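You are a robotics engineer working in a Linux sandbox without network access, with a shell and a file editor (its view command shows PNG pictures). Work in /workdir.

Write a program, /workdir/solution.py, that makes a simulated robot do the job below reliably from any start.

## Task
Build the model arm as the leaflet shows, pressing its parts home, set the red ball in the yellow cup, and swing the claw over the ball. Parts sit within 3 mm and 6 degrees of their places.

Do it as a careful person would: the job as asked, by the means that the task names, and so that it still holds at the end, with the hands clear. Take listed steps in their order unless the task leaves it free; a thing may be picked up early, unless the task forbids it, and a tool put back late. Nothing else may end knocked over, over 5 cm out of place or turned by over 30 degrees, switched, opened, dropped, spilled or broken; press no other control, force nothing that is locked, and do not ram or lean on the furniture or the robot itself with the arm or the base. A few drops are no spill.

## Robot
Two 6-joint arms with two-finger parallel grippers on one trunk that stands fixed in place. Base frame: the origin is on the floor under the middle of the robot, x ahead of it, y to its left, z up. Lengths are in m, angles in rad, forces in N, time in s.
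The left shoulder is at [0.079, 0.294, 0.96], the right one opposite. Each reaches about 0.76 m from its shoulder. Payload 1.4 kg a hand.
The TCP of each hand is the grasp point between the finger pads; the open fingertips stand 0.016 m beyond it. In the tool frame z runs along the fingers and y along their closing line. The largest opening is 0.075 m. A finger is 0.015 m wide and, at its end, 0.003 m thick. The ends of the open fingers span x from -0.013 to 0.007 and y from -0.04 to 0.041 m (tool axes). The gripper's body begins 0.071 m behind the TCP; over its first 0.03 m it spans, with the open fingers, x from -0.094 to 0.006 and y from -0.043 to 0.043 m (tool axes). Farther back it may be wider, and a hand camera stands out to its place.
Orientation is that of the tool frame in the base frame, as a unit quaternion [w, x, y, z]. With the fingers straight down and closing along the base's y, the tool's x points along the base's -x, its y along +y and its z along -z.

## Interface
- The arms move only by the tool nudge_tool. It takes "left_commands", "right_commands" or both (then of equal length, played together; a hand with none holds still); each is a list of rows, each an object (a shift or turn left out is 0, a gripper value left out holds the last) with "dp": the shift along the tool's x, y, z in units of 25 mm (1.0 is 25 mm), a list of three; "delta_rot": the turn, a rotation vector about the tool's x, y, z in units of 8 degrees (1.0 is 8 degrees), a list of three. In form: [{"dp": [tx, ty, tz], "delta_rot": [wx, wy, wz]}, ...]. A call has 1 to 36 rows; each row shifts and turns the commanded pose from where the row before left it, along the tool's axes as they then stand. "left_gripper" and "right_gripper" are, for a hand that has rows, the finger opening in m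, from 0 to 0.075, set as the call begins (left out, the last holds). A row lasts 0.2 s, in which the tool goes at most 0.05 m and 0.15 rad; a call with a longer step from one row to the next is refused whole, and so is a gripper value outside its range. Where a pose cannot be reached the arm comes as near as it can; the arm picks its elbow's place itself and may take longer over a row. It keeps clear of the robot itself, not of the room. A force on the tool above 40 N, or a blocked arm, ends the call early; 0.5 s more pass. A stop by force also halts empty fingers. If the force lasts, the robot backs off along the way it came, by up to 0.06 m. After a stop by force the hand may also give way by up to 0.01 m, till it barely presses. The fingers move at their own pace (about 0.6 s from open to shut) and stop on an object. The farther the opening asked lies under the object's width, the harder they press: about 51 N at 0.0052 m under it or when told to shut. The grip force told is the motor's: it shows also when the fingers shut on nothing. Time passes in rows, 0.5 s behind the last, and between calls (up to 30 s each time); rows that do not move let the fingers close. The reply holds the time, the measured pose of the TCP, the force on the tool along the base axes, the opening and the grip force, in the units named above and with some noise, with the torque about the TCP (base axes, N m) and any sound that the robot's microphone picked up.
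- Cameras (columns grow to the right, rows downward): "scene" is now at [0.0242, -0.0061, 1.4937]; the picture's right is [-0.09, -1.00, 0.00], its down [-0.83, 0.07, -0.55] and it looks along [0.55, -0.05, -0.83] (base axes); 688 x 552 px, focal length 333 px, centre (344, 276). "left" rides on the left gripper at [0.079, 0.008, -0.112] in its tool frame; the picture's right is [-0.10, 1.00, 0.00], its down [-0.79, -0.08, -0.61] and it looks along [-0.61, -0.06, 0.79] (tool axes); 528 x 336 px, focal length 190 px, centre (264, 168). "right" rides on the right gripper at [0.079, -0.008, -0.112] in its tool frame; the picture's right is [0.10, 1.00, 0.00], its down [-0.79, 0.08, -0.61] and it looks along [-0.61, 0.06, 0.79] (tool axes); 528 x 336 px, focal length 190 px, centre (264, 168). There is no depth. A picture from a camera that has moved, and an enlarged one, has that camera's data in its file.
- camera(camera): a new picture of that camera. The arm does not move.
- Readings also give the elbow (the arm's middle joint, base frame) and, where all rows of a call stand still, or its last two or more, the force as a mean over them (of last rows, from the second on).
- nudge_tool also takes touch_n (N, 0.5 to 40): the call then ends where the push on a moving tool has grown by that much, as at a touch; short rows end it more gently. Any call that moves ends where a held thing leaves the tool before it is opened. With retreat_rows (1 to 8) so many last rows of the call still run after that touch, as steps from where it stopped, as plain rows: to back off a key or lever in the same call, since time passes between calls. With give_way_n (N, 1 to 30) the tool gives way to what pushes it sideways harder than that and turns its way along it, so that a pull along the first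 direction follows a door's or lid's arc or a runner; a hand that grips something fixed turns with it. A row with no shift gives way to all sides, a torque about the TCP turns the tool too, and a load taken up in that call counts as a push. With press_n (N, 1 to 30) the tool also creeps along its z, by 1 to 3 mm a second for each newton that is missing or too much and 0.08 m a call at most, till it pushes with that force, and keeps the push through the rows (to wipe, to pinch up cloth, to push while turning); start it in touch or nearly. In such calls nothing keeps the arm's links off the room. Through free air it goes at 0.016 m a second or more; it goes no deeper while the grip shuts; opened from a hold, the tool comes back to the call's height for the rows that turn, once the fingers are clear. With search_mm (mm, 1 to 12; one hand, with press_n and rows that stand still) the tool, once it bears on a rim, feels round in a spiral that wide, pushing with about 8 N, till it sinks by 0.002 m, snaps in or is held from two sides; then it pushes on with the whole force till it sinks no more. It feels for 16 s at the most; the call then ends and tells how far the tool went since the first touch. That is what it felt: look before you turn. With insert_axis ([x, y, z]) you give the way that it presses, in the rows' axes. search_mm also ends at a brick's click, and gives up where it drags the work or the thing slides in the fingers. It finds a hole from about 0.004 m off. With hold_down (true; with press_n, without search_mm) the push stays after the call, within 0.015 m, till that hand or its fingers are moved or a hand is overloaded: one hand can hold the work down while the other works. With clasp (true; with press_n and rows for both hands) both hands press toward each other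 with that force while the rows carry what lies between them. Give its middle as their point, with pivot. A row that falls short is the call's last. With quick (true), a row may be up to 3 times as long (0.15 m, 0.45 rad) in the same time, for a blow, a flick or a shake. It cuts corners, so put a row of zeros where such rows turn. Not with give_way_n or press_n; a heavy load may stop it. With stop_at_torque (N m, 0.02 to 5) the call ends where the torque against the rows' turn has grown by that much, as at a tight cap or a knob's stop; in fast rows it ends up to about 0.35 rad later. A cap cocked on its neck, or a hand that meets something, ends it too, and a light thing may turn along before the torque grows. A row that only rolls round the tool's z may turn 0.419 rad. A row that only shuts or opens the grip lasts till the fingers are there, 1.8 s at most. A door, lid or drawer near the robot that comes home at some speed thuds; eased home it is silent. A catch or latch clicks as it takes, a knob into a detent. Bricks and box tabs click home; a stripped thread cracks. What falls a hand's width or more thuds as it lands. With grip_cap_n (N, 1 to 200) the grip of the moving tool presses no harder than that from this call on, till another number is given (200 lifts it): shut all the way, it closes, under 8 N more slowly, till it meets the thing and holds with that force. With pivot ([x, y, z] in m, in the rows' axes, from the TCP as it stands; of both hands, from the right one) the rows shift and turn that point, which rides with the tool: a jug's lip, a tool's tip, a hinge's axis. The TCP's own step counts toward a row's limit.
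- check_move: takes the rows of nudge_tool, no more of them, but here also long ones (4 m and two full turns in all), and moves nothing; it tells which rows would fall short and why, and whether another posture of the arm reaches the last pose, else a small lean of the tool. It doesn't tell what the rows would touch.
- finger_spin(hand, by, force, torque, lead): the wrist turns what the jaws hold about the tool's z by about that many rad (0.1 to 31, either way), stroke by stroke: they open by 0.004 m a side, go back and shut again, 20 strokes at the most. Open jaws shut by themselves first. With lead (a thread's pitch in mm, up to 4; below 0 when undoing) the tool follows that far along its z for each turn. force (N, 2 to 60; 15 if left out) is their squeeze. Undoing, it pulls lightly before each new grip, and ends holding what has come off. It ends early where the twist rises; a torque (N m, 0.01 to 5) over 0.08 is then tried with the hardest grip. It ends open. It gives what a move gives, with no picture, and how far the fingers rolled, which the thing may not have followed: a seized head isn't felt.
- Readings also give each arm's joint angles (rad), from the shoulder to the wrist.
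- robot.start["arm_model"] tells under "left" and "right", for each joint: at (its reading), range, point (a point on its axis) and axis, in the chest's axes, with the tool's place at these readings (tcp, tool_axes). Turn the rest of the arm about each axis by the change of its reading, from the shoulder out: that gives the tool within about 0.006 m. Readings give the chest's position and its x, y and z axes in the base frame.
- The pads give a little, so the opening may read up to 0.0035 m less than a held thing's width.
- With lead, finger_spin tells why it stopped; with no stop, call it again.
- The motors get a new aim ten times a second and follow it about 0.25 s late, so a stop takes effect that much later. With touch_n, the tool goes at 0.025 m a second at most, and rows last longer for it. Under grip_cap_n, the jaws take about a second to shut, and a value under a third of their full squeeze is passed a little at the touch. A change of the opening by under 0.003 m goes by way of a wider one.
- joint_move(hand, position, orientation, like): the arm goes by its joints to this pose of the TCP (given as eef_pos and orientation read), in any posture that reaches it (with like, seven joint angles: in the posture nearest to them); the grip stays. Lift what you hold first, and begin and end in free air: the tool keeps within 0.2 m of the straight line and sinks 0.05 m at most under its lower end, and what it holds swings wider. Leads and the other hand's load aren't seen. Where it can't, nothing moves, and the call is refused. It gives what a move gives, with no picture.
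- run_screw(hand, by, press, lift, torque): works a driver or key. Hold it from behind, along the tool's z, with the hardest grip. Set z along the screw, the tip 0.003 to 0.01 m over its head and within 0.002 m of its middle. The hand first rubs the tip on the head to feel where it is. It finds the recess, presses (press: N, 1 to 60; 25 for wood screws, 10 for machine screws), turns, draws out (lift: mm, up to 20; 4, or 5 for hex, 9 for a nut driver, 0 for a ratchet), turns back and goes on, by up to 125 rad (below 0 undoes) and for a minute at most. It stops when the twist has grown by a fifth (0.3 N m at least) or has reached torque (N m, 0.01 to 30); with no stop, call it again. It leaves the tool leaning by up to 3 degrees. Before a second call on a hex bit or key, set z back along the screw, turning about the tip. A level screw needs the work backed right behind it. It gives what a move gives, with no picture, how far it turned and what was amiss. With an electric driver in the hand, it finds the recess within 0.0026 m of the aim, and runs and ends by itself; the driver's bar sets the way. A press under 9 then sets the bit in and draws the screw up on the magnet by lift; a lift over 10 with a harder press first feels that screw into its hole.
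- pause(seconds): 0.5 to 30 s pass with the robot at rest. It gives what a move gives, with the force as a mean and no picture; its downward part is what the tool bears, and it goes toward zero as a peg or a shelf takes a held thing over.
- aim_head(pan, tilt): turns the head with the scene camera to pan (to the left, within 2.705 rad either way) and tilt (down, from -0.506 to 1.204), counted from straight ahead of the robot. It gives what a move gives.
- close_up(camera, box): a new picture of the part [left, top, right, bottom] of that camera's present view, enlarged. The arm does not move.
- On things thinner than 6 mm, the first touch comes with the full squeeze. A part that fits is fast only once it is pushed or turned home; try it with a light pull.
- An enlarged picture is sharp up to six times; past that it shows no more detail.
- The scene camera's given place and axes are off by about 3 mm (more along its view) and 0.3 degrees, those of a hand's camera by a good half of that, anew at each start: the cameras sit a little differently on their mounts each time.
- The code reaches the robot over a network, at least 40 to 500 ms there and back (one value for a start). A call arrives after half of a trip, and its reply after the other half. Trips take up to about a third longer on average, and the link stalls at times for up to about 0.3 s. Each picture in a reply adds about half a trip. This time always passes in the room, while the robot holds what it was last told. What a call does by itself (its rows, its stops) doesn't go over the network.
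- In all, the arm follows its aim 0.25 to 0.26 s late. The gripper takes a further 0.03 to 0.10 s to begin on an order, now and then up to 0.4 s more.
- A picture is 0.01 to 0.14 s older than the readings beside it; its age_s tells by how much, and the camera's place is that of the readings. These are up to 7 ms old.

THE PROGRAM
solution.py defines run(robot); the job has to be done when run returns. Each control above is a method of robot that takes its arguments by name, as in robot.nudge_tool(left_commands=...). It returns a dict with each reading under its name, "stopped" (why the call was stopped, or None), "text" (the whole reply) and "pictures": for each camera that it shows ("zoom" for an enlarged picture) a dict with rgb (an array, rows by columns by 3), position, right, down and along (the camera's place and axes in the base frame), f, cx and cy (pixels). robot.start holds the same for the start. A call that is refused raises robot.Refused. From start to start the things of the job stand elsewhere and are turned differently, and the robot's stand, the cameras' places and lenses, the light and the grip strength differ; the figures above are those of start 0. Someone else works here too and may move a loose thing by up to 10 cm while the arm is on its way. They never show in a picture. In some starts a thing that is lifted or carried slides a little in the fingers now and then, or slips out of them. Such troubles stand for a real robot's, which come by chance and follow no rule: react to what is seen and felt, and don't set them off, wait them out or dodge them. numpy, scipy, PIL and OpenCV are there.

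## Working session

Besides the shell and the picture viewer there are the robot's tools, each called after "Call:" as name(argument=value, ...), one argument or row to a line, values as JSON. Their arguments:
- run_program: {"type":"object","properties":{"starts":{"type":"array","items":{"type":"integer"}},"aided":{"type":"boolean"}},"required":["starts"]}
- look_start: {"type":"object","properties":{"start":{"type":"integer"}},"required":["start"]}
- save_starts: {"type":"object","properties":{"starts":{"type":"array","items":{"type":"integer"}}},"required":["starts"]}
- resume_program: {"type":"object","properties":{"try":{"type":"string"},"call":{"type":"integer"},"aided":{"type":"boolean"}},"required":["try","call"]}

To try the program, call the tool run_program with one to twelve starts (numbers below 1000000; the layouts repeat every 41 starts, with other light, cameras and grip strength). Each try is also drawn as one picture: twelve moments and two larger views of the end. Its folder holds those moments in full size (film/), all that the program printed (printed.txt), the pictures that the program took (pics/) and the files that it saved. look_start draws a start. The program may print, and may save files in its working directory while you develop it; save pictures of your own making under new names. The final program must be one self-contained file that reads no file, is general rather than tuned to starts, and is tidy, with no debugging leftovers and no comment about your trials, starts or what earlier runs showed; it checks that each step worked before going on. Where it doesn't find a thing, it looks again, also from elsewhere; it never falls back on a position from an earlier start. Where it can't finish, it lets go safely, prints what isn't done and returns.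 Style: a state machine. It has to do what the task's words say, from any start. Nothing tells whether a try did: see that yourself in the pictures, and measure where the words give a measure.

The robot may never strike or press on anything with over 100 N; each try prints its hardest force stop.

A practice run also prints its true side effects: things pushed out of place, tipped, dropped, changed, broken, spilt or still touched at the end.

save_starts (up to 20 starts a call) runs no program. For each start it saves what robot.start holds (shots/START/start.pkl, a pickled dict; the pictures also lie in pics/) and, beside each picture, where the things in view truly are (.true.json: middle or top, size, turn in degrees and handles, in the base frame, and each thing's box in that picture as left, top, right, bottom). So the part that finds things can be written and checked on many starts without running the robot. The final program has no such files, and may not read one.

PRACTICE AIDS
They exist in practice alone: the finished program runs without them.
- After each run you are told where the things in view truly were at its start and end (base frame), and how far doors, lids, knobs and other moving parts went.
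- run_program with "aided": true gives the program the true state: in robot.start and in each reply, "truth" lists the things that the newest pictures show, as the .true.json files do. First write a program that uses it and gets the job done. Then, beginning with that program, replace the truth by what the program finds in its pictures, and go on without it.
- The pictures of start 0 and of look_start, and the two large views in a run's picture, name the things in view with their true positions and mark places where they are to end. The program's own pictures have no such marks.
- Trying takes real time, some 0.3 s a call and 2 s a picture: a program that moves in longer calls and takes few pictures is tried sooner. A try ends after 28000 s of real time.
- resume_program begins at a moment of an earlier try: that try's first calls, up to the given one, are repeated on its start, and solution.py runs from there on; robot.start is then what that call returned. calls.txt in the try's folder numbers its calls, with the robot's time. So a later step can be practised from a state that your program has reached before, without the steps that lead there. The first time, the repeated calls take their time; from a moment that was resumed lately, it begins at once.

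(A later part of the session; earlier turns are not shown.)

View /workdir/runs/003_start0/pics/005_zoom.png

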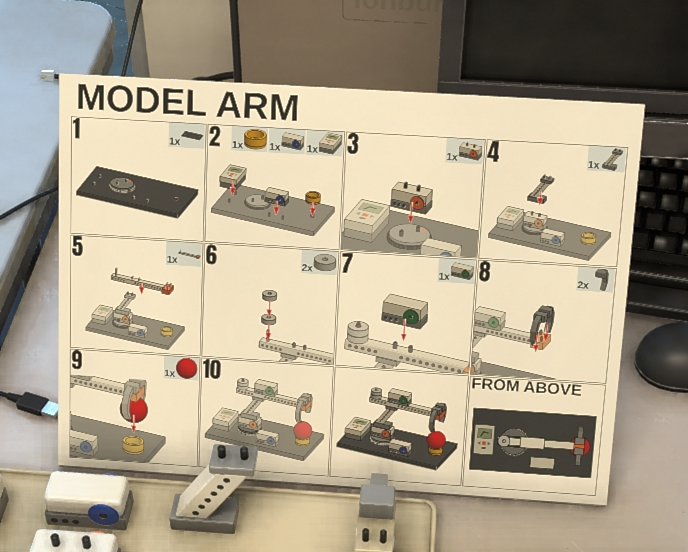

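View /workdir/runs/003_start0/pics/006_zoom.png

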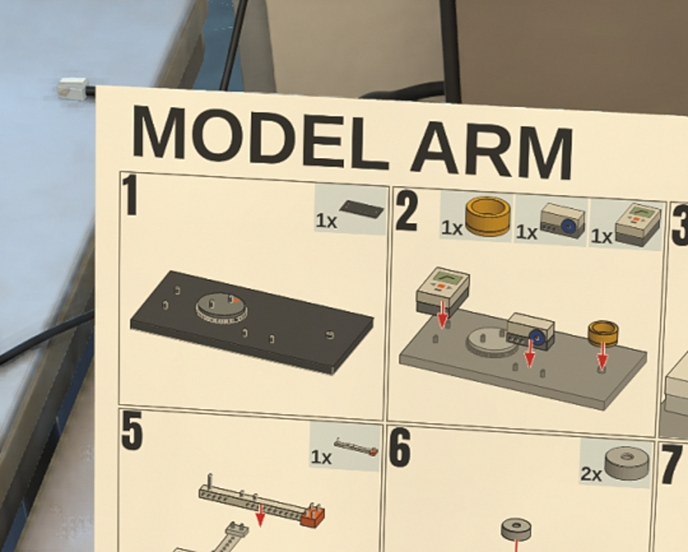

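View /workdir/runs/003_start0/pics/008_zoom.png

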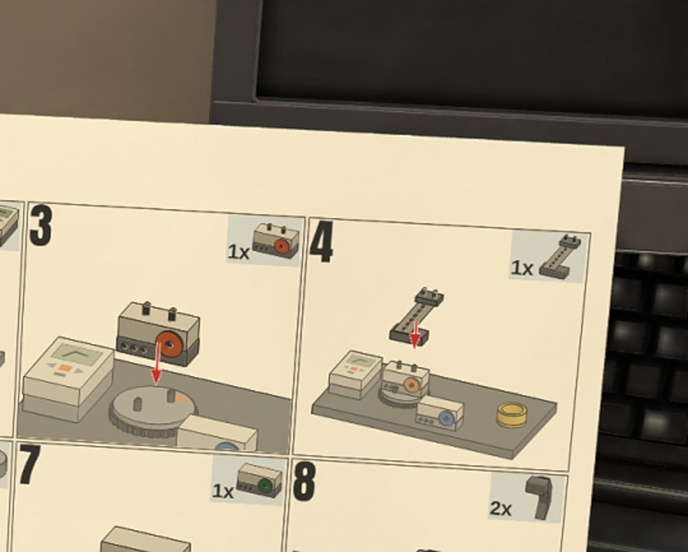

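View /workdir/runs/003_start0/pics/007_zoom.png

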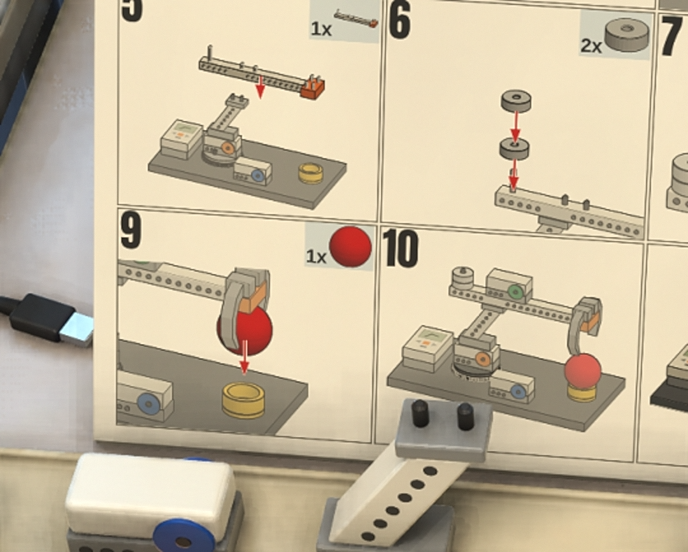

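View /workdir/runs/003_start0/pics/009_zoom.png

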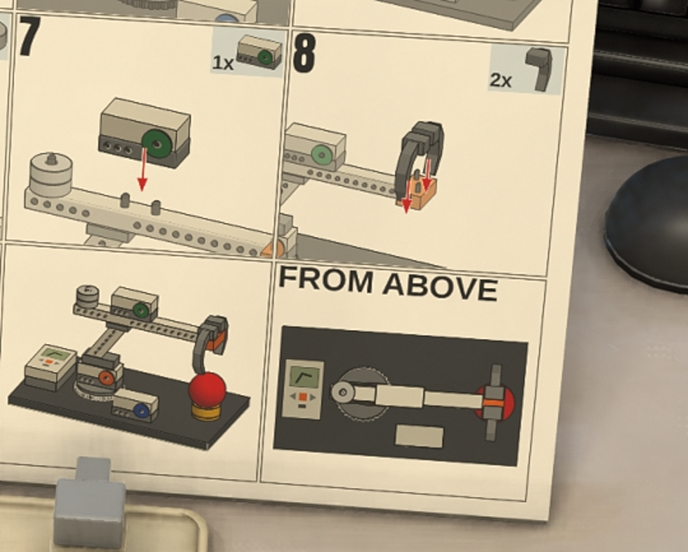

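View /workdir/runs/003_start0/pics/012_zoom.png

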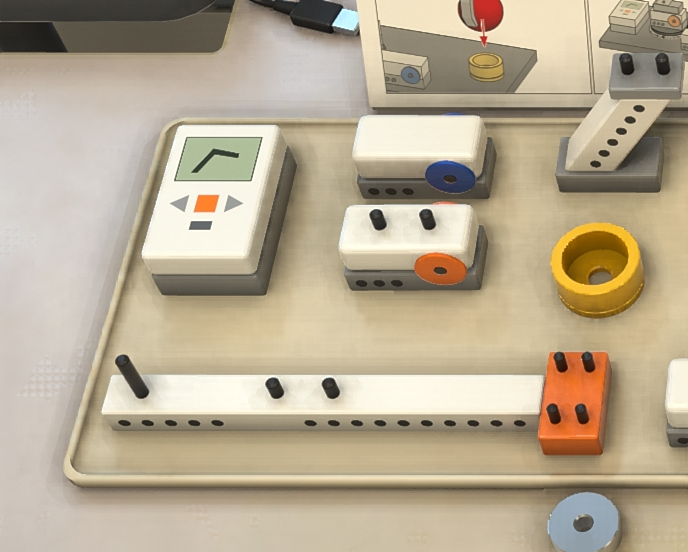

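View /workdir/runs/003_start0/pics/013_zoom.png

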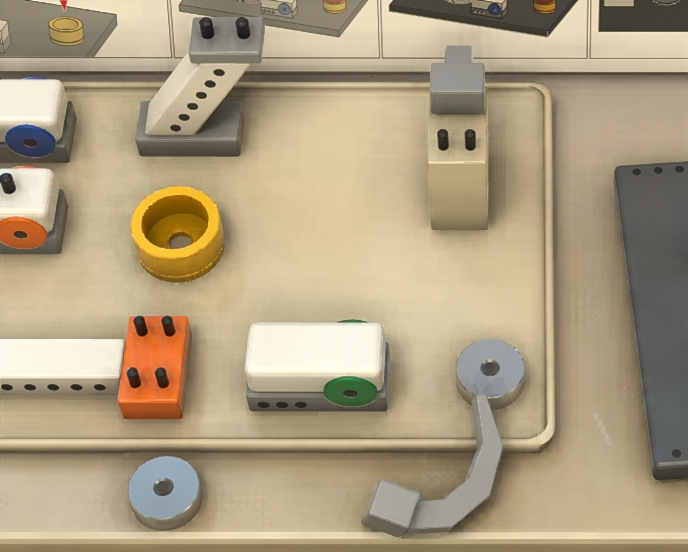

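View /workdir/runs/003_start0/pics/014_zoom.png

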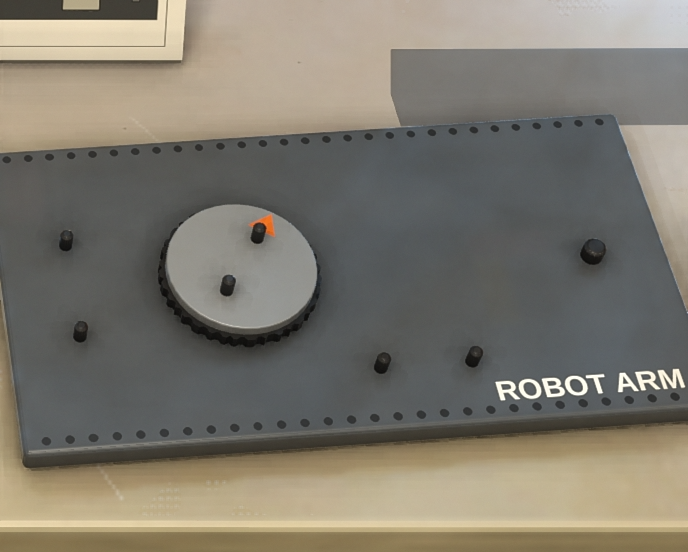

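```bash
cd /workdir; cat > tab2.py <<'E'
import json,glob,sys,pickle
ab={'arm base':'BASE','arm controller':'ctl','arm leaflet':'leaf','arm parts board':'brd','ball cup':'cup','blue-hub motor':'blu','boom':'boom','claw jaw':'jaw','counterweight':'cw','green-hub motor':'grn','orange-hub motor':'org','red ball':'ball','slanted strut':'str','turntable':'tt'}
for s in map(int,sys.argv[1:]):
    seen={}
    for c in ['scene','left','right']:
        for t in json.load(open(f'shots/{s}/pics/000_{c}.true.json'))['things']:
            seen[(t['name'],tuple(t['centre']))]=t
    o=[]
    for k in sorted(seen):
        t=seen[k]
        if t['name'] not in ab:
            if 'keyboard' not in t['name']: o.append('?'+t['name'])
            continue
        if t['name'] in('arm leaflet','turntable'): 
            if t.get('now'): o.append('TT%s'%t['now'])
            continue
        c=t['centre']
        o.append('%s(%d,%d,%d|%d%s)'%(ab[t['name']],c[0]*1000,c[1]*1000,round(c[2]*1000)-740,t['yaw'],(' t%d'%t['tilt']) if t['tilt'] and t['name']!='red ball' else ''))
    print(s,' '.join(o))
E
python3 tab2.py $(seq 6 19)
python3 - <<'E'
import cv2,numpy as np
ims=[cv2.imread(f'/workdir/shots/{s}/pics/000_scene.png')[60:400,60:628] for s in range(2,8)]
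cv2.imwrite('/tmp/m.png',np.vstack([np.hstack(ims[i:i+2]) for i in (0,2,4)]))
E
```

```text
6 BASE(448,-300,13|-92) ctl(459,220,21|-88) brd(430,68,34|-88) cup(436,44,15|-88) blu(489,78,21|92) boom(363,138,27|-88) jaw(518,-86,17|-167 t61) jaw(556,-326,11|-121 t89) cw(430,-47,10|21) cw(580,215,5|24) grn(365,-27,21|-88) org(427,130,26|-88) ball(423,-512,26|-104) str(498,-10,47|116)
7 BASE(435,-300,13|-90) ctl(466,220,21|-91) cup(307,-20,10|12) blu(495,132,21|-91) boom(365,144,27|-91) jaw(414,53,16|-113 t89) jaw(576,-348,11|-6 t89) cw(319,-357,5|6) cw(440,-29,10|-31) grn(359,-21,21|-91) org(429,133,26|-91) str(496,37,47|-91)
8 BASE(465,-215,13|-89) ctl(525,330,21|-90) brd(490,180,34|-90) cup(546,168,15|47) blu(556,242,21|-90) boom(426,252,27|-90) jaw(390,-27,11|94 t89) jaw(657,-203,11|153 t89) cw(367,62,5|67) cw(371,244,5|132) grn(472,37,21|-172) org(490,242,26|-90) ball(626,-360,26|-113) str(491,91,47|-5)
9 BASE(493,-160,13|-89) ctl(539,374,21|66) brd(490,230,34|-90) cup(501,183,15|10) blu(556,292,21|-90) boom(426,302,27|-90) jaw(485,78,16|26 t89) jaw(654,-189,11|162 t89) cw(369,82,5|-106) cw(370,207,5|-169) grn(422,137,21|-90) ?link lead second plug org(490,292,26|-90) ball(459,-361,26|-108) str(561,124,47|-112)
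10 BASE(534,-361,13|-86) ctl(549,177,21|-176) brd(540,30,34|-90) cup(537,2,15|-118) blu(606,92,21|-90) boom(476,102,27|-90) jaw(499,-178,14|90 t89) jaw(605,-20,16|-110 t89) cw(425,-49,5|-158) cw(699,-403,5|23) grn(472,-63,21|-90) org(548,83,26|-107) ball(567,-567,26|-89) str(663,174,42|71)
11 BASE(428,-194,13|-87) ctl(475,330,21|-90) brd(440,180,34|-90) cup(445,155,15|-90) blu(573,349,16|-143) boom(376,252,27|-90) jaw(326,78,14|0 t89) jaw(575,-233,11|-120 t89) cw(374,13,10|-90) cw(488,74,10|176) grn(321,174,16|-91) org(440,242,26|-90) ball(395,-406,26|-112) str(509,8,48|-119 t2)
12 BASE(544,-209,13|-88) ctl(575,330,21|-90) cup(552,159,15|-40) blu(600,272,21|6) boom(476,252,27|-90) jaw(522,42,16|-147 t89) jaw(695,-199,11|112 t89) cw(419,-190,5|64) cw(421,-21,5|165) grn(472,87,21|-90) org(540,242,26|-90) ball(551,-414,26|-99) str(608,147,47|-90)
13 BASE(461,-144,13|-88) ctl(525,380,21|-90) brd(490,230,34|-90) cup(498,182,15|39) blu(556,292,21|-90) boom(426,302,27|-90) jaw(500,78,39|90 t2) jaw(552,78,39|-90 t2) cw(424,63,10|-90) cw(530,124,10|-103) grn(422,137,21|-90) org(490,292,26|-90) ball(542,-348,26|-91) str(558,197,47|-90)
14 BASE(407,-272,13|-90) ctl(493,264,21|-83) cup(445,105,15|-90) blu(506,192,21|-90) boom(376,202,27|-90) jaw(505,-74,14|90 t91) jaw(597,-292,11|-46 t89) cw(313,-67,5|-137) cw(398,-35,10|-8) grn(409,34,21|168) org(440,192,26|-90) ball(579,-421,26|-53) str(508,97,47|-90)
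15 BASE(433,-210,13|-89) ctl(475,330,21|-90) brd(440,180,34|-90) cup(386,92,15|71) blu(506,242,21|-90) boom(376,252,27|-90) jaw(475,-15,17|-28 t90) jaw(616,-258,11|17 t89) cw(318,-85,5|171) cw(452,86,10|93) grn(319,88,16|100) org(440,242,26|-90) ball(462,-416,26|-86) str(506,132,47|102)
16 BASE(463,-297,13|-86) ctl(525,230,21|-90) brd(490,80,34|-90) cup(624,246,10|83) blu(498,66,21|-68) boom(426,152,27|-90) jaw(560,142,17|68 t92) jaw(571,-78,16|180 t89) cw(490,-11,10|-90) cw(500,175,10|-165) grn(422,-13,21|-90) org(369,-6,21|90) ball(525,-512,26|-90) str(558,47,47|-90)
17 BASE(479,-255,13|-91) ctl(510,280,21|-89) cup(482,104,15|-89) blu(542,192,21|-89) boom(412,201,27|-89) jaw(488,-23,39|91 t2) jaw(540,-22,39|-89 t2) cw(365,-215,5|-98) cw(478,38,10|-89) grn(434,2,21|89) org(476,191,26|-89) ball(449,-457,26|-103) str(545,97,47|-89)
18 BASE(535,-240,13|-88) ctl(575,280,21|-90) brd(540,130,34|-90) cup(545,105,15|-90) blu(591,210,21|80) boom(476,202,27|-90) jaw(489,-14,16|-78 t89) jaw(550,-22,39|90 t2) cw(408,50,5|-36) cw(695,-299,5|113) grn(412,146,16|86) org(526,187,26|-90) ball(538,-458,26|-78) str(604,94,47|99)
19 BASE(545,-217,13|-89) ctl(575,330,21|-90) brd(540,180,34|-90) cup(557,157,15|-164) blu(606,242,21|-90) boom(467,257,27|-89) jaw(550,28,39|90 t2) jaw(602,28,39|-90 t2) cw(417,48,5|0) cw(580,84,10|90) grn(479,49,21|-24) org(540,242,26|-90) ball(570,-418,26|-90) str(608,147,47|-90)
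```

View /tmp/m.png

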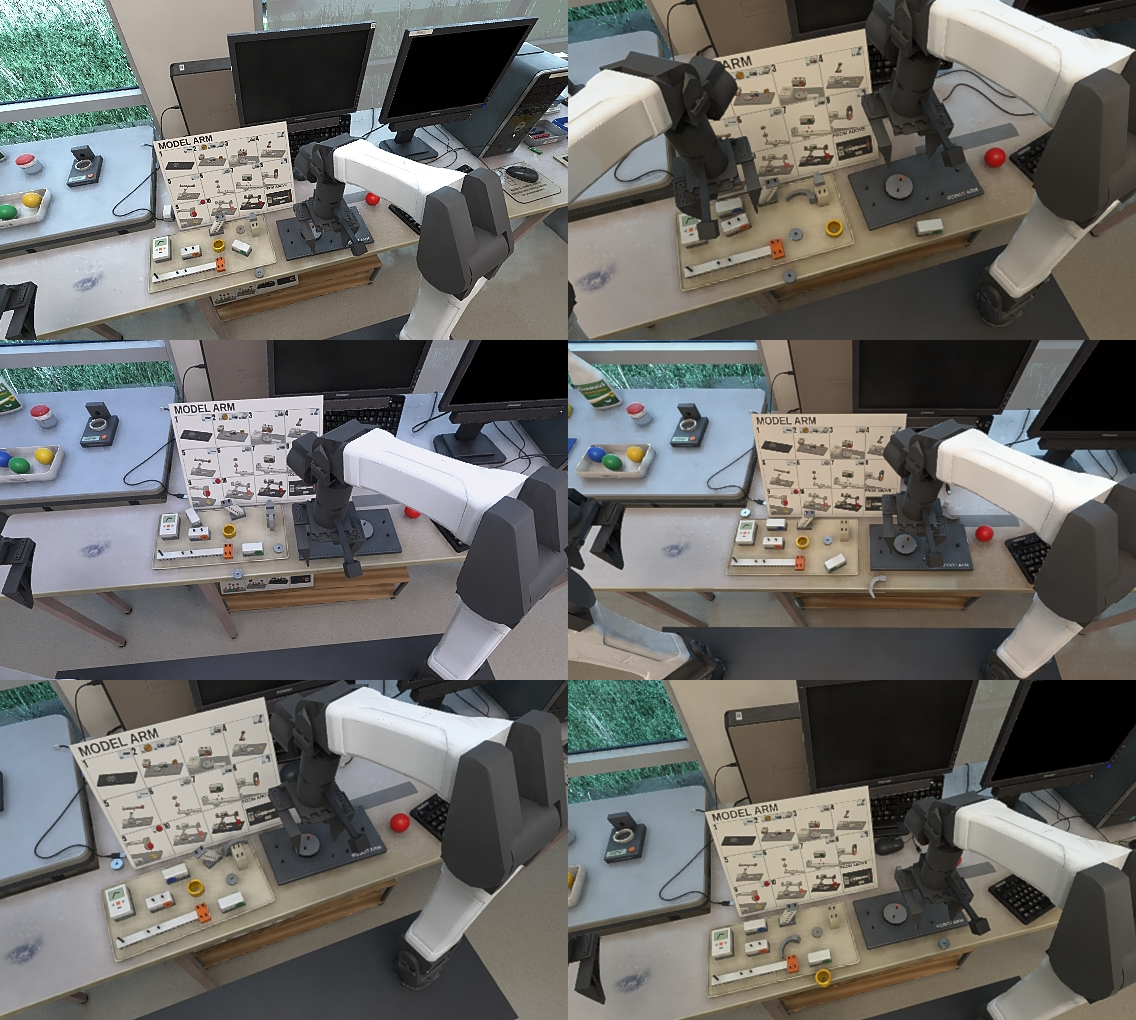

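View /workdir/runs/003_start0/film.png

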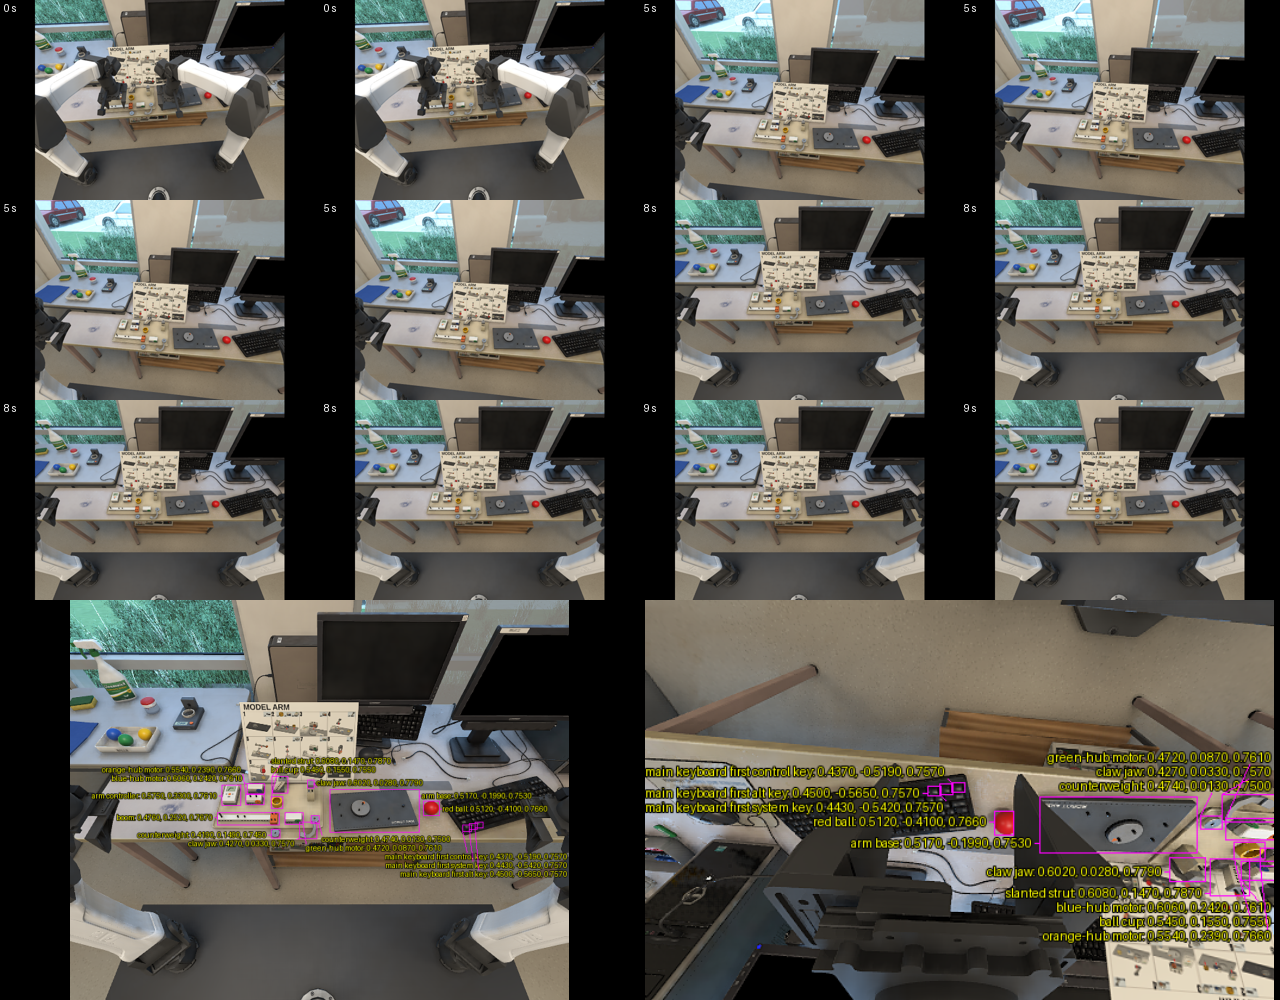

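```bash
cd /workdir; cat > solution.py <<'E'
import numpy as np, pickle, time
def run(robot):
    t0=time.time()
    r=robot.joint_move(hand='left',position=[0.15,0.62,1.02],orientation=[0,-0.5,0.866,0])
    r=robot.joint_move(hand='right',position=[0.15,-0.62,1.02],orientation=[0,0.5,0.866,0])
    print(r['left_joint angles'],r['right_joint angles'])
    r=robot.aim_head(pan=-0.15,tilt=0.98)
    r=robot.camera(camera='scene')
    p=r['pictures']['scene']
    out={'full':p,'truth':[r.get('truth')],'tiles':[]}
    def proj(X):
        d=np.array(X)-p['position']; z=d@p['along']
        return p['cx']+p['f']*(d@p['right'])/z, p['cy']+p['f']*(d@p['down'])/z
    print([np.round(proj([x,y,0.74])) for x in (0.23,0.77) for y in (0.45,-0.62)])
    W,H=114,92
    for j in range(3):
        for i in range(4):
            b=[100+i*W,168+j*H,100+(i+1)*W,168+(j+1)*H]
            r=robot.close_up(camera='scene',box=b)
            z=r['pictures']['zoom']; z['box']=b
            out['tiles'].append(z); out['truth'].append(r.get('truth'))
    print(z['f'],z['cx'],z['cy'],z['rgb'].shape,p['f'])
    for z in out['tiles']: del z['rgb']
    pickle.dump(out,open('survey.pkl','wb'))
    print('real',time.time()-t0)
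E
```

```text
(no output)
```

Call:
run_program(
  starts=[0,1],
  aided=true,
)

```text
start 0: the program crashed; ended at 0 s after 1 calls; force stops 0; side effects: none; picture: runs/004_start0/film.png
truly, at the start (base frame, m): arm base middle [0.517, -0.199, 0.753], turned -85.0 degrees; counterweight middle [0.419, 0.149, 0.745], turned 146.0 degrees; claw jaw middle [0.602, 0.028, 0.779], turned -90.0 degrees; counterweight middle [0.474, 0.013, 0.75], turned -90.0 degrees; claw jaw middle [0.427, 0.033, 0.757], turned 38.0 degrees; red ball middle [0.512, -0.41, 0.766], turned -107.0 degrees; arm controller middle [0.575, 0.33, 0.761], turned -90.0 degrees; blue-hub motor middle [0.606, 0.242, 0.761], turned -90.0 degrees; ball cup middle [0.545, 0.155, 0.755], turned -90.0 degrees; orange-hub motor middle [0.554, 0.239, 0.766], turned -90.0 degrees; slanted strut middle [0.608, 0.147, 0.787], turned -90.0 degrees; boom middle [0.476, 0.252, 0.767], turned -90.0 degrees; green-hub motor middle [0.472, 0.087, 0.761], turned -90.0 degrees; turntable middle [0.514, -0.154, 0.766], turned to 0.0 degrees (shut 0.0, open 100.0); arm parts board middle [0.54, 0.18, 0.774], turned -90.0 degrees; arm leaflet middle [0.745, 0.068, 0.873], turned -90.0 degrees
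truly, at the end (base frame, m): arm base middle [0.517, -0.199, 0.753], turned -85.0 degrees; counterweight middle [0.419, 0.149, 0.745], turned 146.0 degrees; claw jaw middle [0.602, 0.028, 0.779], turned -90.0 degrees; counterweight middle [0.474, 0.013, 0.75], turned -90.0 degrees; claw jaw middle [0.427, 0.033, 0.757], turned 38.0 degrees; red ball middle [0.512, -0.41, 0.766], turned -107.0 degrees; arm controller middle [0.575, 0.33, 0.761], turned -90.0 degrees; blue-hub motor middle [0.606, 0.242, 0.761], turned -90.0 degrees; ball cup middle [0.545, 0.155, 0.755], turned -90.0 degrees; orange-hub motor middle [0.554, 0.239, 0.766], turned -90.0 degrees; slanted strut middle [0.608, 0.147, 0.787], turned -90.0 degrees; boom middle [0.476, 0.252, 0.767], turned -90.0 degrees; green-hub motor middle [0.472, 0.087, 0.761], turned -90.0 degrees; turntable middle [0.514, -0.154, 0.766], turned to 0.0 degrees (shut 0.0, open 100.0); arm parts board middle [0.54, 0.18, 0.774], turned -90.0 degrees; arm leaflet middle [0.745, 0.068, 0.873], turned -90.0 degrees
truly, parts that move: turntable turns from 0 (shut) to 100 (open) degrees: 0 at the start, 0 to 0 on the way, 0 at the end
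Traceback (most recent call last):
  File "solution.py", line 4, in run
    r=robot.joint_move(hand='left',position=[0.15,0.62,1.02],orientation=[0,-0.5,0.866,0])
Refused: it found no way there; nothing moved

start 1: the program crashed; ended at 0 s after 1 calls; force stops 0; side effects: none; picture: runs/004_start1/film.png
truly, at the start (base frame, m): arm base middle [0.522, -0.425, 0.753], turned -2.0 degrees; counterweight middle [0.516, -0.082, 0.75], turned -72.0 degrees; claw jaw middle [0.42, -0.072, 0.756], turned -175.0 degrees; counterweight middle [0.529, -0.214, 0.745], turned -162.0 degrees; claw jaw middle [0.514, -0.292, 0.751], turned 6.0 degrees; red ball middle [0.463, -0.566, 0.766], turned -107.0 degrees; arm controller middle [0.525, 0.18, 0.761], turned -90.0 degrees; blue-hub motor middle [0.562, 0.018, 0.761], turned -69.0 degrees; ball cup middle [0.495, 0.005, 0.755], turned -90.0 degrees; orange-hub motor middle [0.49, 0.092, 0.766], turned -90.0 degrees; slanted strut middle [0.367, 0.069, 0.782], turned 89.0 degrees; boom middle [0.426, 0.102, 0.767], turned -90.0 degrees; green-hub motor middle [0.43, -0.234, 0.756], turned 168.0 degrees; turntable middle [0.477, -0.424, 0.766], turned to 0.0 degrees (shut 0.0, open 100.0); main keyboard grave key middle [0.459, -0.646, 0.757], slid to -0.0 (shut 0.0, open 0.004); main keyboard first control key middle [0.387, -0.669, 0.757], slid to -0.0 (shut 0.0, open 0.004)
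truly, at the end (base frame, m): arm base middle [0.522, -0.425, 0.753], turned -2.0 degrees; counterweight middle [0.516, -0.082, 0.75], turned -72.0 degrees; claw jaw middle [0.42, -0.072, 0.756], turned -175.0 degrees; counterweight middle [0.529, -0.214, 0.745], turned -162.0 degrees; claw jaw middle [0.514, -0.292, 0.751], turned 6.0 degrees; red ball middle [0.463, -0.566, 0.766], turned -107.0 degrees; arm controller middle [0.525, 0.18, 0.761], turned -90.0 degrees; blue-hub motor middle [0.562, 0.018, 0.761], turned -69.0 degrees; ball cup middle [0.495, 0.005, 0.755], turned -90.0 degrees; orange-hub motor middle [0.49, 0.092, 0.766], turned -90.0 degrees; slanted strut middle [0.367, 0.069, 0.782], turned 89.0 degrees; boom middle [0.426, 0.102, 0.767], turned -90.0 degrees; green-hub motor middle [0.43, -0.234, 0.756], turned 168.0 degrees; turntable middle [0.477, -0.424, 0.766], turned to 0.0 degrees (shut 0.0, open 100.0); main keyboard grave key middle [0.459, -0.646, 0.757], slid to -0.0 (shut 0.0, open 0.004); main keyboard first control key middle [0.387, -0.669, 0.757], slid to -0.0 (shut 0.0, open 0.004)
truly, parts that move: turntable turns from 0 (shut) to 100 (open) degrees: 0 at the start, 0 to 0 on the way, 0 at the end; main keyboard grave key slides from 0 (shut) to 4 (open) mm: -0 at the start, -0 to -0 on the way, -0 at the end; main keyboard first control key slides from 0 (shut) to 4 (open) mm: -0 at the start, -0 to -0 on the way, -0 at the end
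Traceback (most recent call last):
  File "solution.py", line 4, in run
    r=robot.joint_move(hand='left',position=[0.15,0.62,1.02],orientation=[0,-0.5,0.866,0])
Refused: it found no way there; nothing moved
```

```bash
ls /workdir/runs /workdir/runs/*4_start0
```

```text
/workdir/runs:
002_start1
003_start0
004_start0
004_start1

/workdir/runs/004_start0:
film
film.png
pics
printed.txt
solution.py
```

```bash
cd /workdir; mkdir -p dev; cat > dev/kin0.py <<'E'
import pickle,numpy as np
from scipy.spatial.transform import Rotation as R
np.set_printoptions(precision=4,suppress=True)
for s in (0,1,5):
  d=pickle.load(open(f'shots/{s}/start.pkl','rb'))
  for h in ('left','right'):
    m=d['arm_model'][h]
    T=np.eye(4); 
    pts=[];axs=[]
    for a,p,q in zip(m['axis'],m['point'],m['at']):
        a=np.array(a);p=np.array(p)
        pts.append(T[:3,:3]@p+T[:3,3]); axs.append(T[:3,:3]@a)
        if a.any():
            r=R.from_rotvec(-q*a/np.linalg.norm(a)).as_matrix()
            E=np.eye(4);E[:3,:3]=r;E[:3,3]=p-r@p
            T=T@E
    print(s,h,' '.join(str(p)+str(np.round(a,2)) for p,a in zip(pts,axs)) if s==0 else '', T[:3,:3]@m['tcp']+T[:3,3], (T[:3,:3]@np.array(m['tool_axes']).T).ravel())
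E
python3 dev/kin0.py
cat > solution.py <<'E'
import numpy as np, pickle, time
def run(robot):
    t0=time.time()
    r=robot.joint_move(hand='left',position=[0.22,0.62,1.0],orientation=[0,-0.5,0.866,0]) if 0 else robot.joint_move(hand='left',position=[0.2,0.6,0.97],orientation=[0,0,1,0])
    r=robot.joint_move(hand='right',position=[0.2,-0.6,0.97],orientation=[0,0,1,0])
    r=robot.aim_head(pan=-0.15,tilt=0.98)
    r=robot.camera(camera='scene')
    p=r['pictures']['scene']
    out={'full':p,'truth':[r.get('truth')],'tiles':[]}
    def proj(X):
        d=np.array(X)-p['position']; z=d@p['along']
        return p['cx']+p['f']*(d@p['right'])/z, p['cy']+p['f']*(d@p['down'])/z
    W,H=114,92
    for j in range(2):
        for i in range(4):
            b=[110+i*W,180+j*H,110+(i+1)*W,180+(j+1)*H]
            r=robot.close_up(camera='scene',box=b)
            z=r['pictures']['zoom']; z['box']=b
            out['tiles'].append(z); out['truth'].append(r.get('truth'))
    print([np.round(proj([x,y,0.74])).tolist() for x in (0.23,0.77) for y in (0.45,-0.62)],z['f'],z['cx'],z['cy'],z['rgb'].shape,p['f'],time.time()-t0)
    for z in out['tiles']: del z['rgb']
    pickle.dump(out,open('survey.pkl','wb'))
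E
```

```text
0 left [ 0.06    0.3    -0.0409][ 0.  0. -1.] [0.08 0.3  0.  ][-0.  1.  0.] [0.08 0.3  0.  ][0. 0. 0.] [0.08  0.3   0.264][-0.  1. -0.] [0.0201 0.3    0.509 ][-0.  1.  0.] [-0.0195  0.3     0.583 ][-1. -0. -0.] [0.0201 0.2648 0.583 ][-0.  1.  0.] [0.0641 0.1337 0.583 ] [ 1.      0.      0.     -0.0001  0.     -1.      0.      1.     -0.    ]
0 right [ 0.06   -0.3    -0.0409][0. 0. 1.] [ 0.08   -0.2999  0.    ][-0.  1.  0.] [ 0.08   -0.2999  0.    ][0. 0. 0.] [ 0.08  -0.3    0.264][-0.  1. -0.] [ 0.02   -0.2999  0.509 ][-0.  1.  0.] [-0.0196 -0.3     0.5831][1. 0. 0.] [ 0.02   -0.2647  0.5831][-0.  1.  0.] [ 0.064  -0.1337  0.5831] [ 1.      0.0001 -0.     -0.      0.      1.     -0.     -1.      0.0001]
1 left  [0.0639 0.1337 0.5829] [ 1.      0.0001 -0.0002 -0.0001  0.     -1.     -0.      1.      0.    ]
1 right  [ 0.0641 -0.1337  0.583 ] [ 1.     -0.0001  0.0001 -0.      0.      1.     -0.0001 -1.      0.0001]
5 left  [0.0639 0.1337 0.5831] [ 1.      0.0002 -0.0002 -0.0001 -0.0001 -1.     -0.0002  1.     -0.    ]
5 right  [ 0.0641 -0.1338  0.583 ] [ 1.     -0.0002  0.0001 -0.      0.0001  1.     -0.0001 -1.      0.    ]
```

Call:
run_program(
  starts=[0,1],
  aided=true,
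)

```text
start 0: the program ran to its end; ended at 8 s after 12 calls; force stops 0; side effects: none; picture: runs/005_start0/film.png
truly, at the start (base frame, m): arm base middle [0.517, -0.199, 0.753], turned -85.0 degrees; counterweight middle [0.419, 0.149, 0.745], turned 146.0 degrees; claw jaw middle [0.602, 0.028, 0.779], turned -90.0 degrees; counterweight middle [0.474, 0.013, 0.75], turned -90.0 degrees; claw jaw middle [0.427, 0.033, 0.757], turned 38.0 degrees; red ball middle [0.512, -0.41, 0.766], turned -107.0 degrees; arm controller middle [0.575, 0.33, 0.761], turned -90.0 degrees; blue-hub motor middle [0.606, 0.242, 0.761], turned -90.0 degrees; ball cup middle [0.545, 0.155, 0.755], turned -90.0 degrees; orange-hub motor middle [0.554, 0.239, 0.766], turned -90.0 degrees; slanted strut middle [0.608, 0.147, 0.787], turned -90.0 degrees; boom middle [0.476, 0.252, 0.767], turned -90.0 degrees; green-hub motor middle [0.472, 0.087, 0.761], turned -90.0 degrees; turntable middle [0.514, -0.154, 0.766], turned to 0.0 degrees (shut 0.0, open 100.0); arm parts board middle [0.54, 0.18, 0.774], turned -90.0 degrees; arm leaflet middle [0.745, 0.068, 0.873], turned -90.0 degrees
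truly, at the end (base frame, m): arm base middle [0.517, -0.199, 0.753], turned -85.0 degrees; counterweight middle [0.419, 0.149, 0.745], turned 146.0 degrees; claw jaw middle [0.602, 0.028, 0.779], turned -90.0 degrees; counterweight middle [0.474, 0.013, 0.75], turned -90.0 degrees; claw jaw middle [0.427, 0.033, 0.757], turned 38.0 degrees; red ball middle [0.512, -0.41, 0.766], turned -107.0 degrees; arm controller middle [0.575, 0.33, 0.761], turned -90.0 degrees; blue-hub motor middle [0.606, 0.242, 0.761], turned -90.0 degrees; ball cup middle [0.545, 0.155, 0.755], turned -90.0 degrees; orange-hub motor middle [0.554, 0.239, 0.766], turned -90.0 degrees; slanted strut middle [0.608, 0.147, 0.787], turned -90.0 degrees; boom middle [0.476, 0.252, 0.767], turned -90.0 degrees; green-hub motor middle [0.472, 0.087, 0.761], turned -90.0 degrees; main keyboard first system key middle [0.443, -0.542, 0.757], slid to -0.0 (shut 0.0, open 0.004); main keyboard first alt key middle [0.45, -0.565, 0.757], slid to -0.0 (shut 0.0, open 0.004); main keyboard first control key middle [0.437, -0.519, 0.757], slid to -0.0 (shut 0.0, open 0.004)
truly, parts that move: turntable turns from 0 (shut) to 100 (open) degrees: 0 at the start, 0 to 0 on the way, 0 at the end; main keyboard first control key slides from 0 (shut) to 4 (open) mm: -0 at the start, -0 to -0 on the way, -0 at the end; main keyboard first shift key slides from 0 (shut) to 4 (open) mm: -0 at the start, -0 to -0 on the way, -0 at the end; main keyboard letter a key slides from 0 (shut) to 4 (open) mm: -0 at the start, -0 to -0 on the way, -0 at the end; main keyboard first system key slides from 0 (shut) to 4 (open) mm: -0 at the start, -0 to -0 on the way, -0 at the end; main keyboard first alt key slides from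 0 (shut) to 4 (open) mm: -0 at the start, -0 to -0 on the way, -0 at the end
[[114.0, 422.0], [585.0, 350.0], [156.0, 231.0], [495.0, 194.0]] 1997.1 -646.0 24.0 (552, 688, 3) 332.8 17.086908102035522

start 1: the program ran to its end; ended at 5 s after 12 calls; force stops 0; side effects: none; picture: runs/005_start1/film.png
truly, at the start (base frame, m): arm base middle [0.522, -0.425, 0.753], turned -2.0 degrees; counterweight middle [0.516, -0.082, 0.75], turned -72.0 degrees; claw jaw middle [0.42, -0.072, 0.756], turned -175.0 degrees; counterweight middle [0.529, -0.214, 0.745], turned -162.0 degrees; claw jaw middle [0.514, -0.292, 0.751], turned 6.0 degrees; red ball middle [0.463, -0.566, 0.766], turned -107.0 degrees; arm controller middle [0.525, 0.18, 0.761], turned -90.0 degrees; blue-hub motor middle [0.562, 0.018, 0.761], turned -69.0 degrees; ball cup middle [0.495, 0.005, 0.755], turned -90.0 degrees; orange-hub motor middle [0.49, 0.092, 0.766], turned -90.0 degrees; slanted strut middle [0.367, 0.069, 0.782], turned 89.0 degrees; boom middle [0.426, 0.102, 0.767], turned -90.0 degrees; green-hub motor middle [0.43, -0.234, 0.756], turned 168.0 degrees; turntable middle [0.477, -0.424, 0.766], turned to 0.0 degrees (shut 0.0, open 100.0); main keyboard grave key middle [0.459, -0.646, 0.757], slid to -0.0 (shut 0.0, open 0.004); main keyboard first control key middle [0.387, -0.669, 0.757], slid to -0.0 (shut 0.0, open 0.004)
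truly, at the end (base frame, m): arm base middle [0.522, -0.425, 0.753], turned -2.0 degrees; counterweight middle [0.516, -0.082, 0.75], turned -72.0 degrees; claw jaw middle [0.42, -0.072, 0.756], turned -175.0 degrees; counterweight middle [0.529, -0.214, 0.745], turned -162.0 degrees; claw jaw middle [0.514, -0.292, 0.751], turned 6.0 degrees; red ball middle [0.463, -0.566, 0.766], turned -107.0 degrees; arm controller middle [0.525, 0.18, 0.761], turned -90.0 degrees; blue-hub motor middle [0.562, 0.018, 0.761], turned -69.0 degrees; ball cup middle [0.495, 0.005, 0.755], turned -90.0 degrees; orange-hub motor middle [0.49, 0.092, 0.766], turned -90.0 degrees; slanted strut middle [0.367, 0.069, 0.782], turned 89.0 degrees; boom middle [0.426, 0.102, 0.767], turned -90.0 degrees; green-hub motor middle [0.43, -0.234, 0.756], turned 168.0 degrees; main keyboard first control key middle [0.387, -0.669, 0.757], slid to -0.0 (shut 0.0, open 0.004); main keyboard first system key middle [0.393, -0.692, 0.757], slid to -0.0 (shut 0.0, open 0.004); main keyboard first shift key middle [0.408, -0.673, 0.757], slid to -0.0 (shut 0.0, open 0.004)
truly, parts that move: turntable turns from 0 (shut) to 100 (open) degrees: 0 at the start, 0 to 0 on the way, 0 at the end; main keyboard grave key slides from 0 (shut) to 4 (open) mm: -0 at the start, -0 to -0 on the way, -0 at the end; main keyboard first control key slides from 0 (shut) to 4 (open) mm: -0 at the start, -0 to -0 on the way, -0 at the end; main keyboard first system key slides from 0 (shut) to 4 (open) mm: -0 at the start, -0 to -0 on the way, -0 at the end; main keyboard first shift key slides from 0 (shut) to 4 (open) mm: -0 at the start, -0 to -0 on the way, -0 at the end
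[[108.0, 426.0], [590.0, 352.0], [151.0, 231.0], [497.0, 193.0]] 2036.8 -646.0 24.0 (552, 688, 3) 339.5 13.273245811462402
```

```bash
ls /workdir/runs/*5_start0
```

```text
calls.txt
film
film.png
pics
printed.txt
solution.py
survey.pkl
```

```bash
cd /workdir
cat > dev/lib0.py <<'E'
import numpy as np, pickle, time
from scipy.spatial.transform import Rotation as Rot
np.set_printoptions(precision=4,suppress=True,linewidth=200)
def pose(R=None,p=(0,0,0)):
    T=np.eye(4)
    if R is not None: T[:3,:3]=R
    T[:3,3]=p; return T
def rv(v): return Rot.from_rotvec(v).as_matrix()
def lg(R): return Rot.from_matrix(R).as_rotvec()
def read(r,h):
    w,x,y,z=r[h+'_orientation']
    return pose(Rot.from_quat([x,y,z,w]).as_matrix(),r[h+'_eef_pos'])
def quat(T):
    x,y,z,w=Rot.from_matrix(T[:3,:3]).as_quat(); return [w,x,y,z]
DOWN=np.diag([-1.,1,-1])
def tool(p,yaw=0,tilt=0):
    return pose(rv([0,0,np.radians(yaw)])@rv([0,-np.radians(tilt),0])@DOWN,p)
def rows(A,B,step=0.03,turn=0.12):
    w=lg(A[:3,:3].T@B[:3,:3]); d=B[:3,3]-A[:3,3]
    n=int(max(1,np.ceil(np.linalg.norm(d)/step),np.ceil(np.linalg.norm(w)/turn)))
    return [{'dp':list((A[:3,:3]@rv(w*i/n)).T@d/n/0.025),'delta_rot':list(w/n/np.radians(8))} for i in range(n)]
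def err(A,B):
    return 'dp %s dr %s'%(np.round((B[:3,3]-A[:3,3])*1000,1),np.round(np.degrees(lg(B[:3,:3]@A[:3,:3].T)),1))
class Bot:
    def __init__(s,robot):
        s.robot=robot; s.r=robot.start; s.cmd={h:read(s.r,h) for h in('left','right')}; s.log=[]
    def go(s,h,T,step=0.03,grip=None,hold=0,**k):
        rr=rows(s.cmd[h],T,step)+[{}]*hold
        if grip is not None: k[h+'_gripper']=grip
        while rr:
            s.r=s.robot.nudge_tool(**{h+'_commands':rr[:36]},**k); rr=rr[36:]
        s.cmd[h]=T.copy(); return s.r
    def at(s,h): return read(s.r,h)
    def pic(s,c,box=None):
        s.r=s.robot.camera(camera=c) if box is None else s.robot.close_up(camera=c,box=box)
        p=dict(s.r['pictures']['zoom' if box else c]); p['cam']=c; p['r']={k:v for k,v in s.r.items() if k not in('pictures','text')}
        s.log.append(p); return p
    def save(s): pickle.dump(s.log,open('log.pkl','wb'))
E
cat dev/lib0.py - > solution.py <<'E'
def run(robot):
    b=Bot(robot); h='right'
    t=time.time()
    T=tool([0.45,-0.2,0.86],10,15)
    r=b.go(h,T); print(list(r['pictures']),time.time()-t, err(T,b.at(h)),r[h+'_force'],r['time'])
    for i in range(3):
        t=time.time();r=b.go(h,T); print('still',err(T,b.at(h)),r[h+'_force'],r['time'],round(time.time()-t,1))
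    for ax in range(3):
        T0=b.at(h)
        for d in [2,2,2,2,-2,-2,-2,-2,-2,-2,2,2]:
            T=T.copy();T[ax,3]+=d/1000
            r=b.go(h,T); print(ax,d,err(T,b.at(h)),'moved',np.round((b.at(h)-T0)[:3,3]*1000,1),r[h+'_force'])
E
```

```text
(no output)
```

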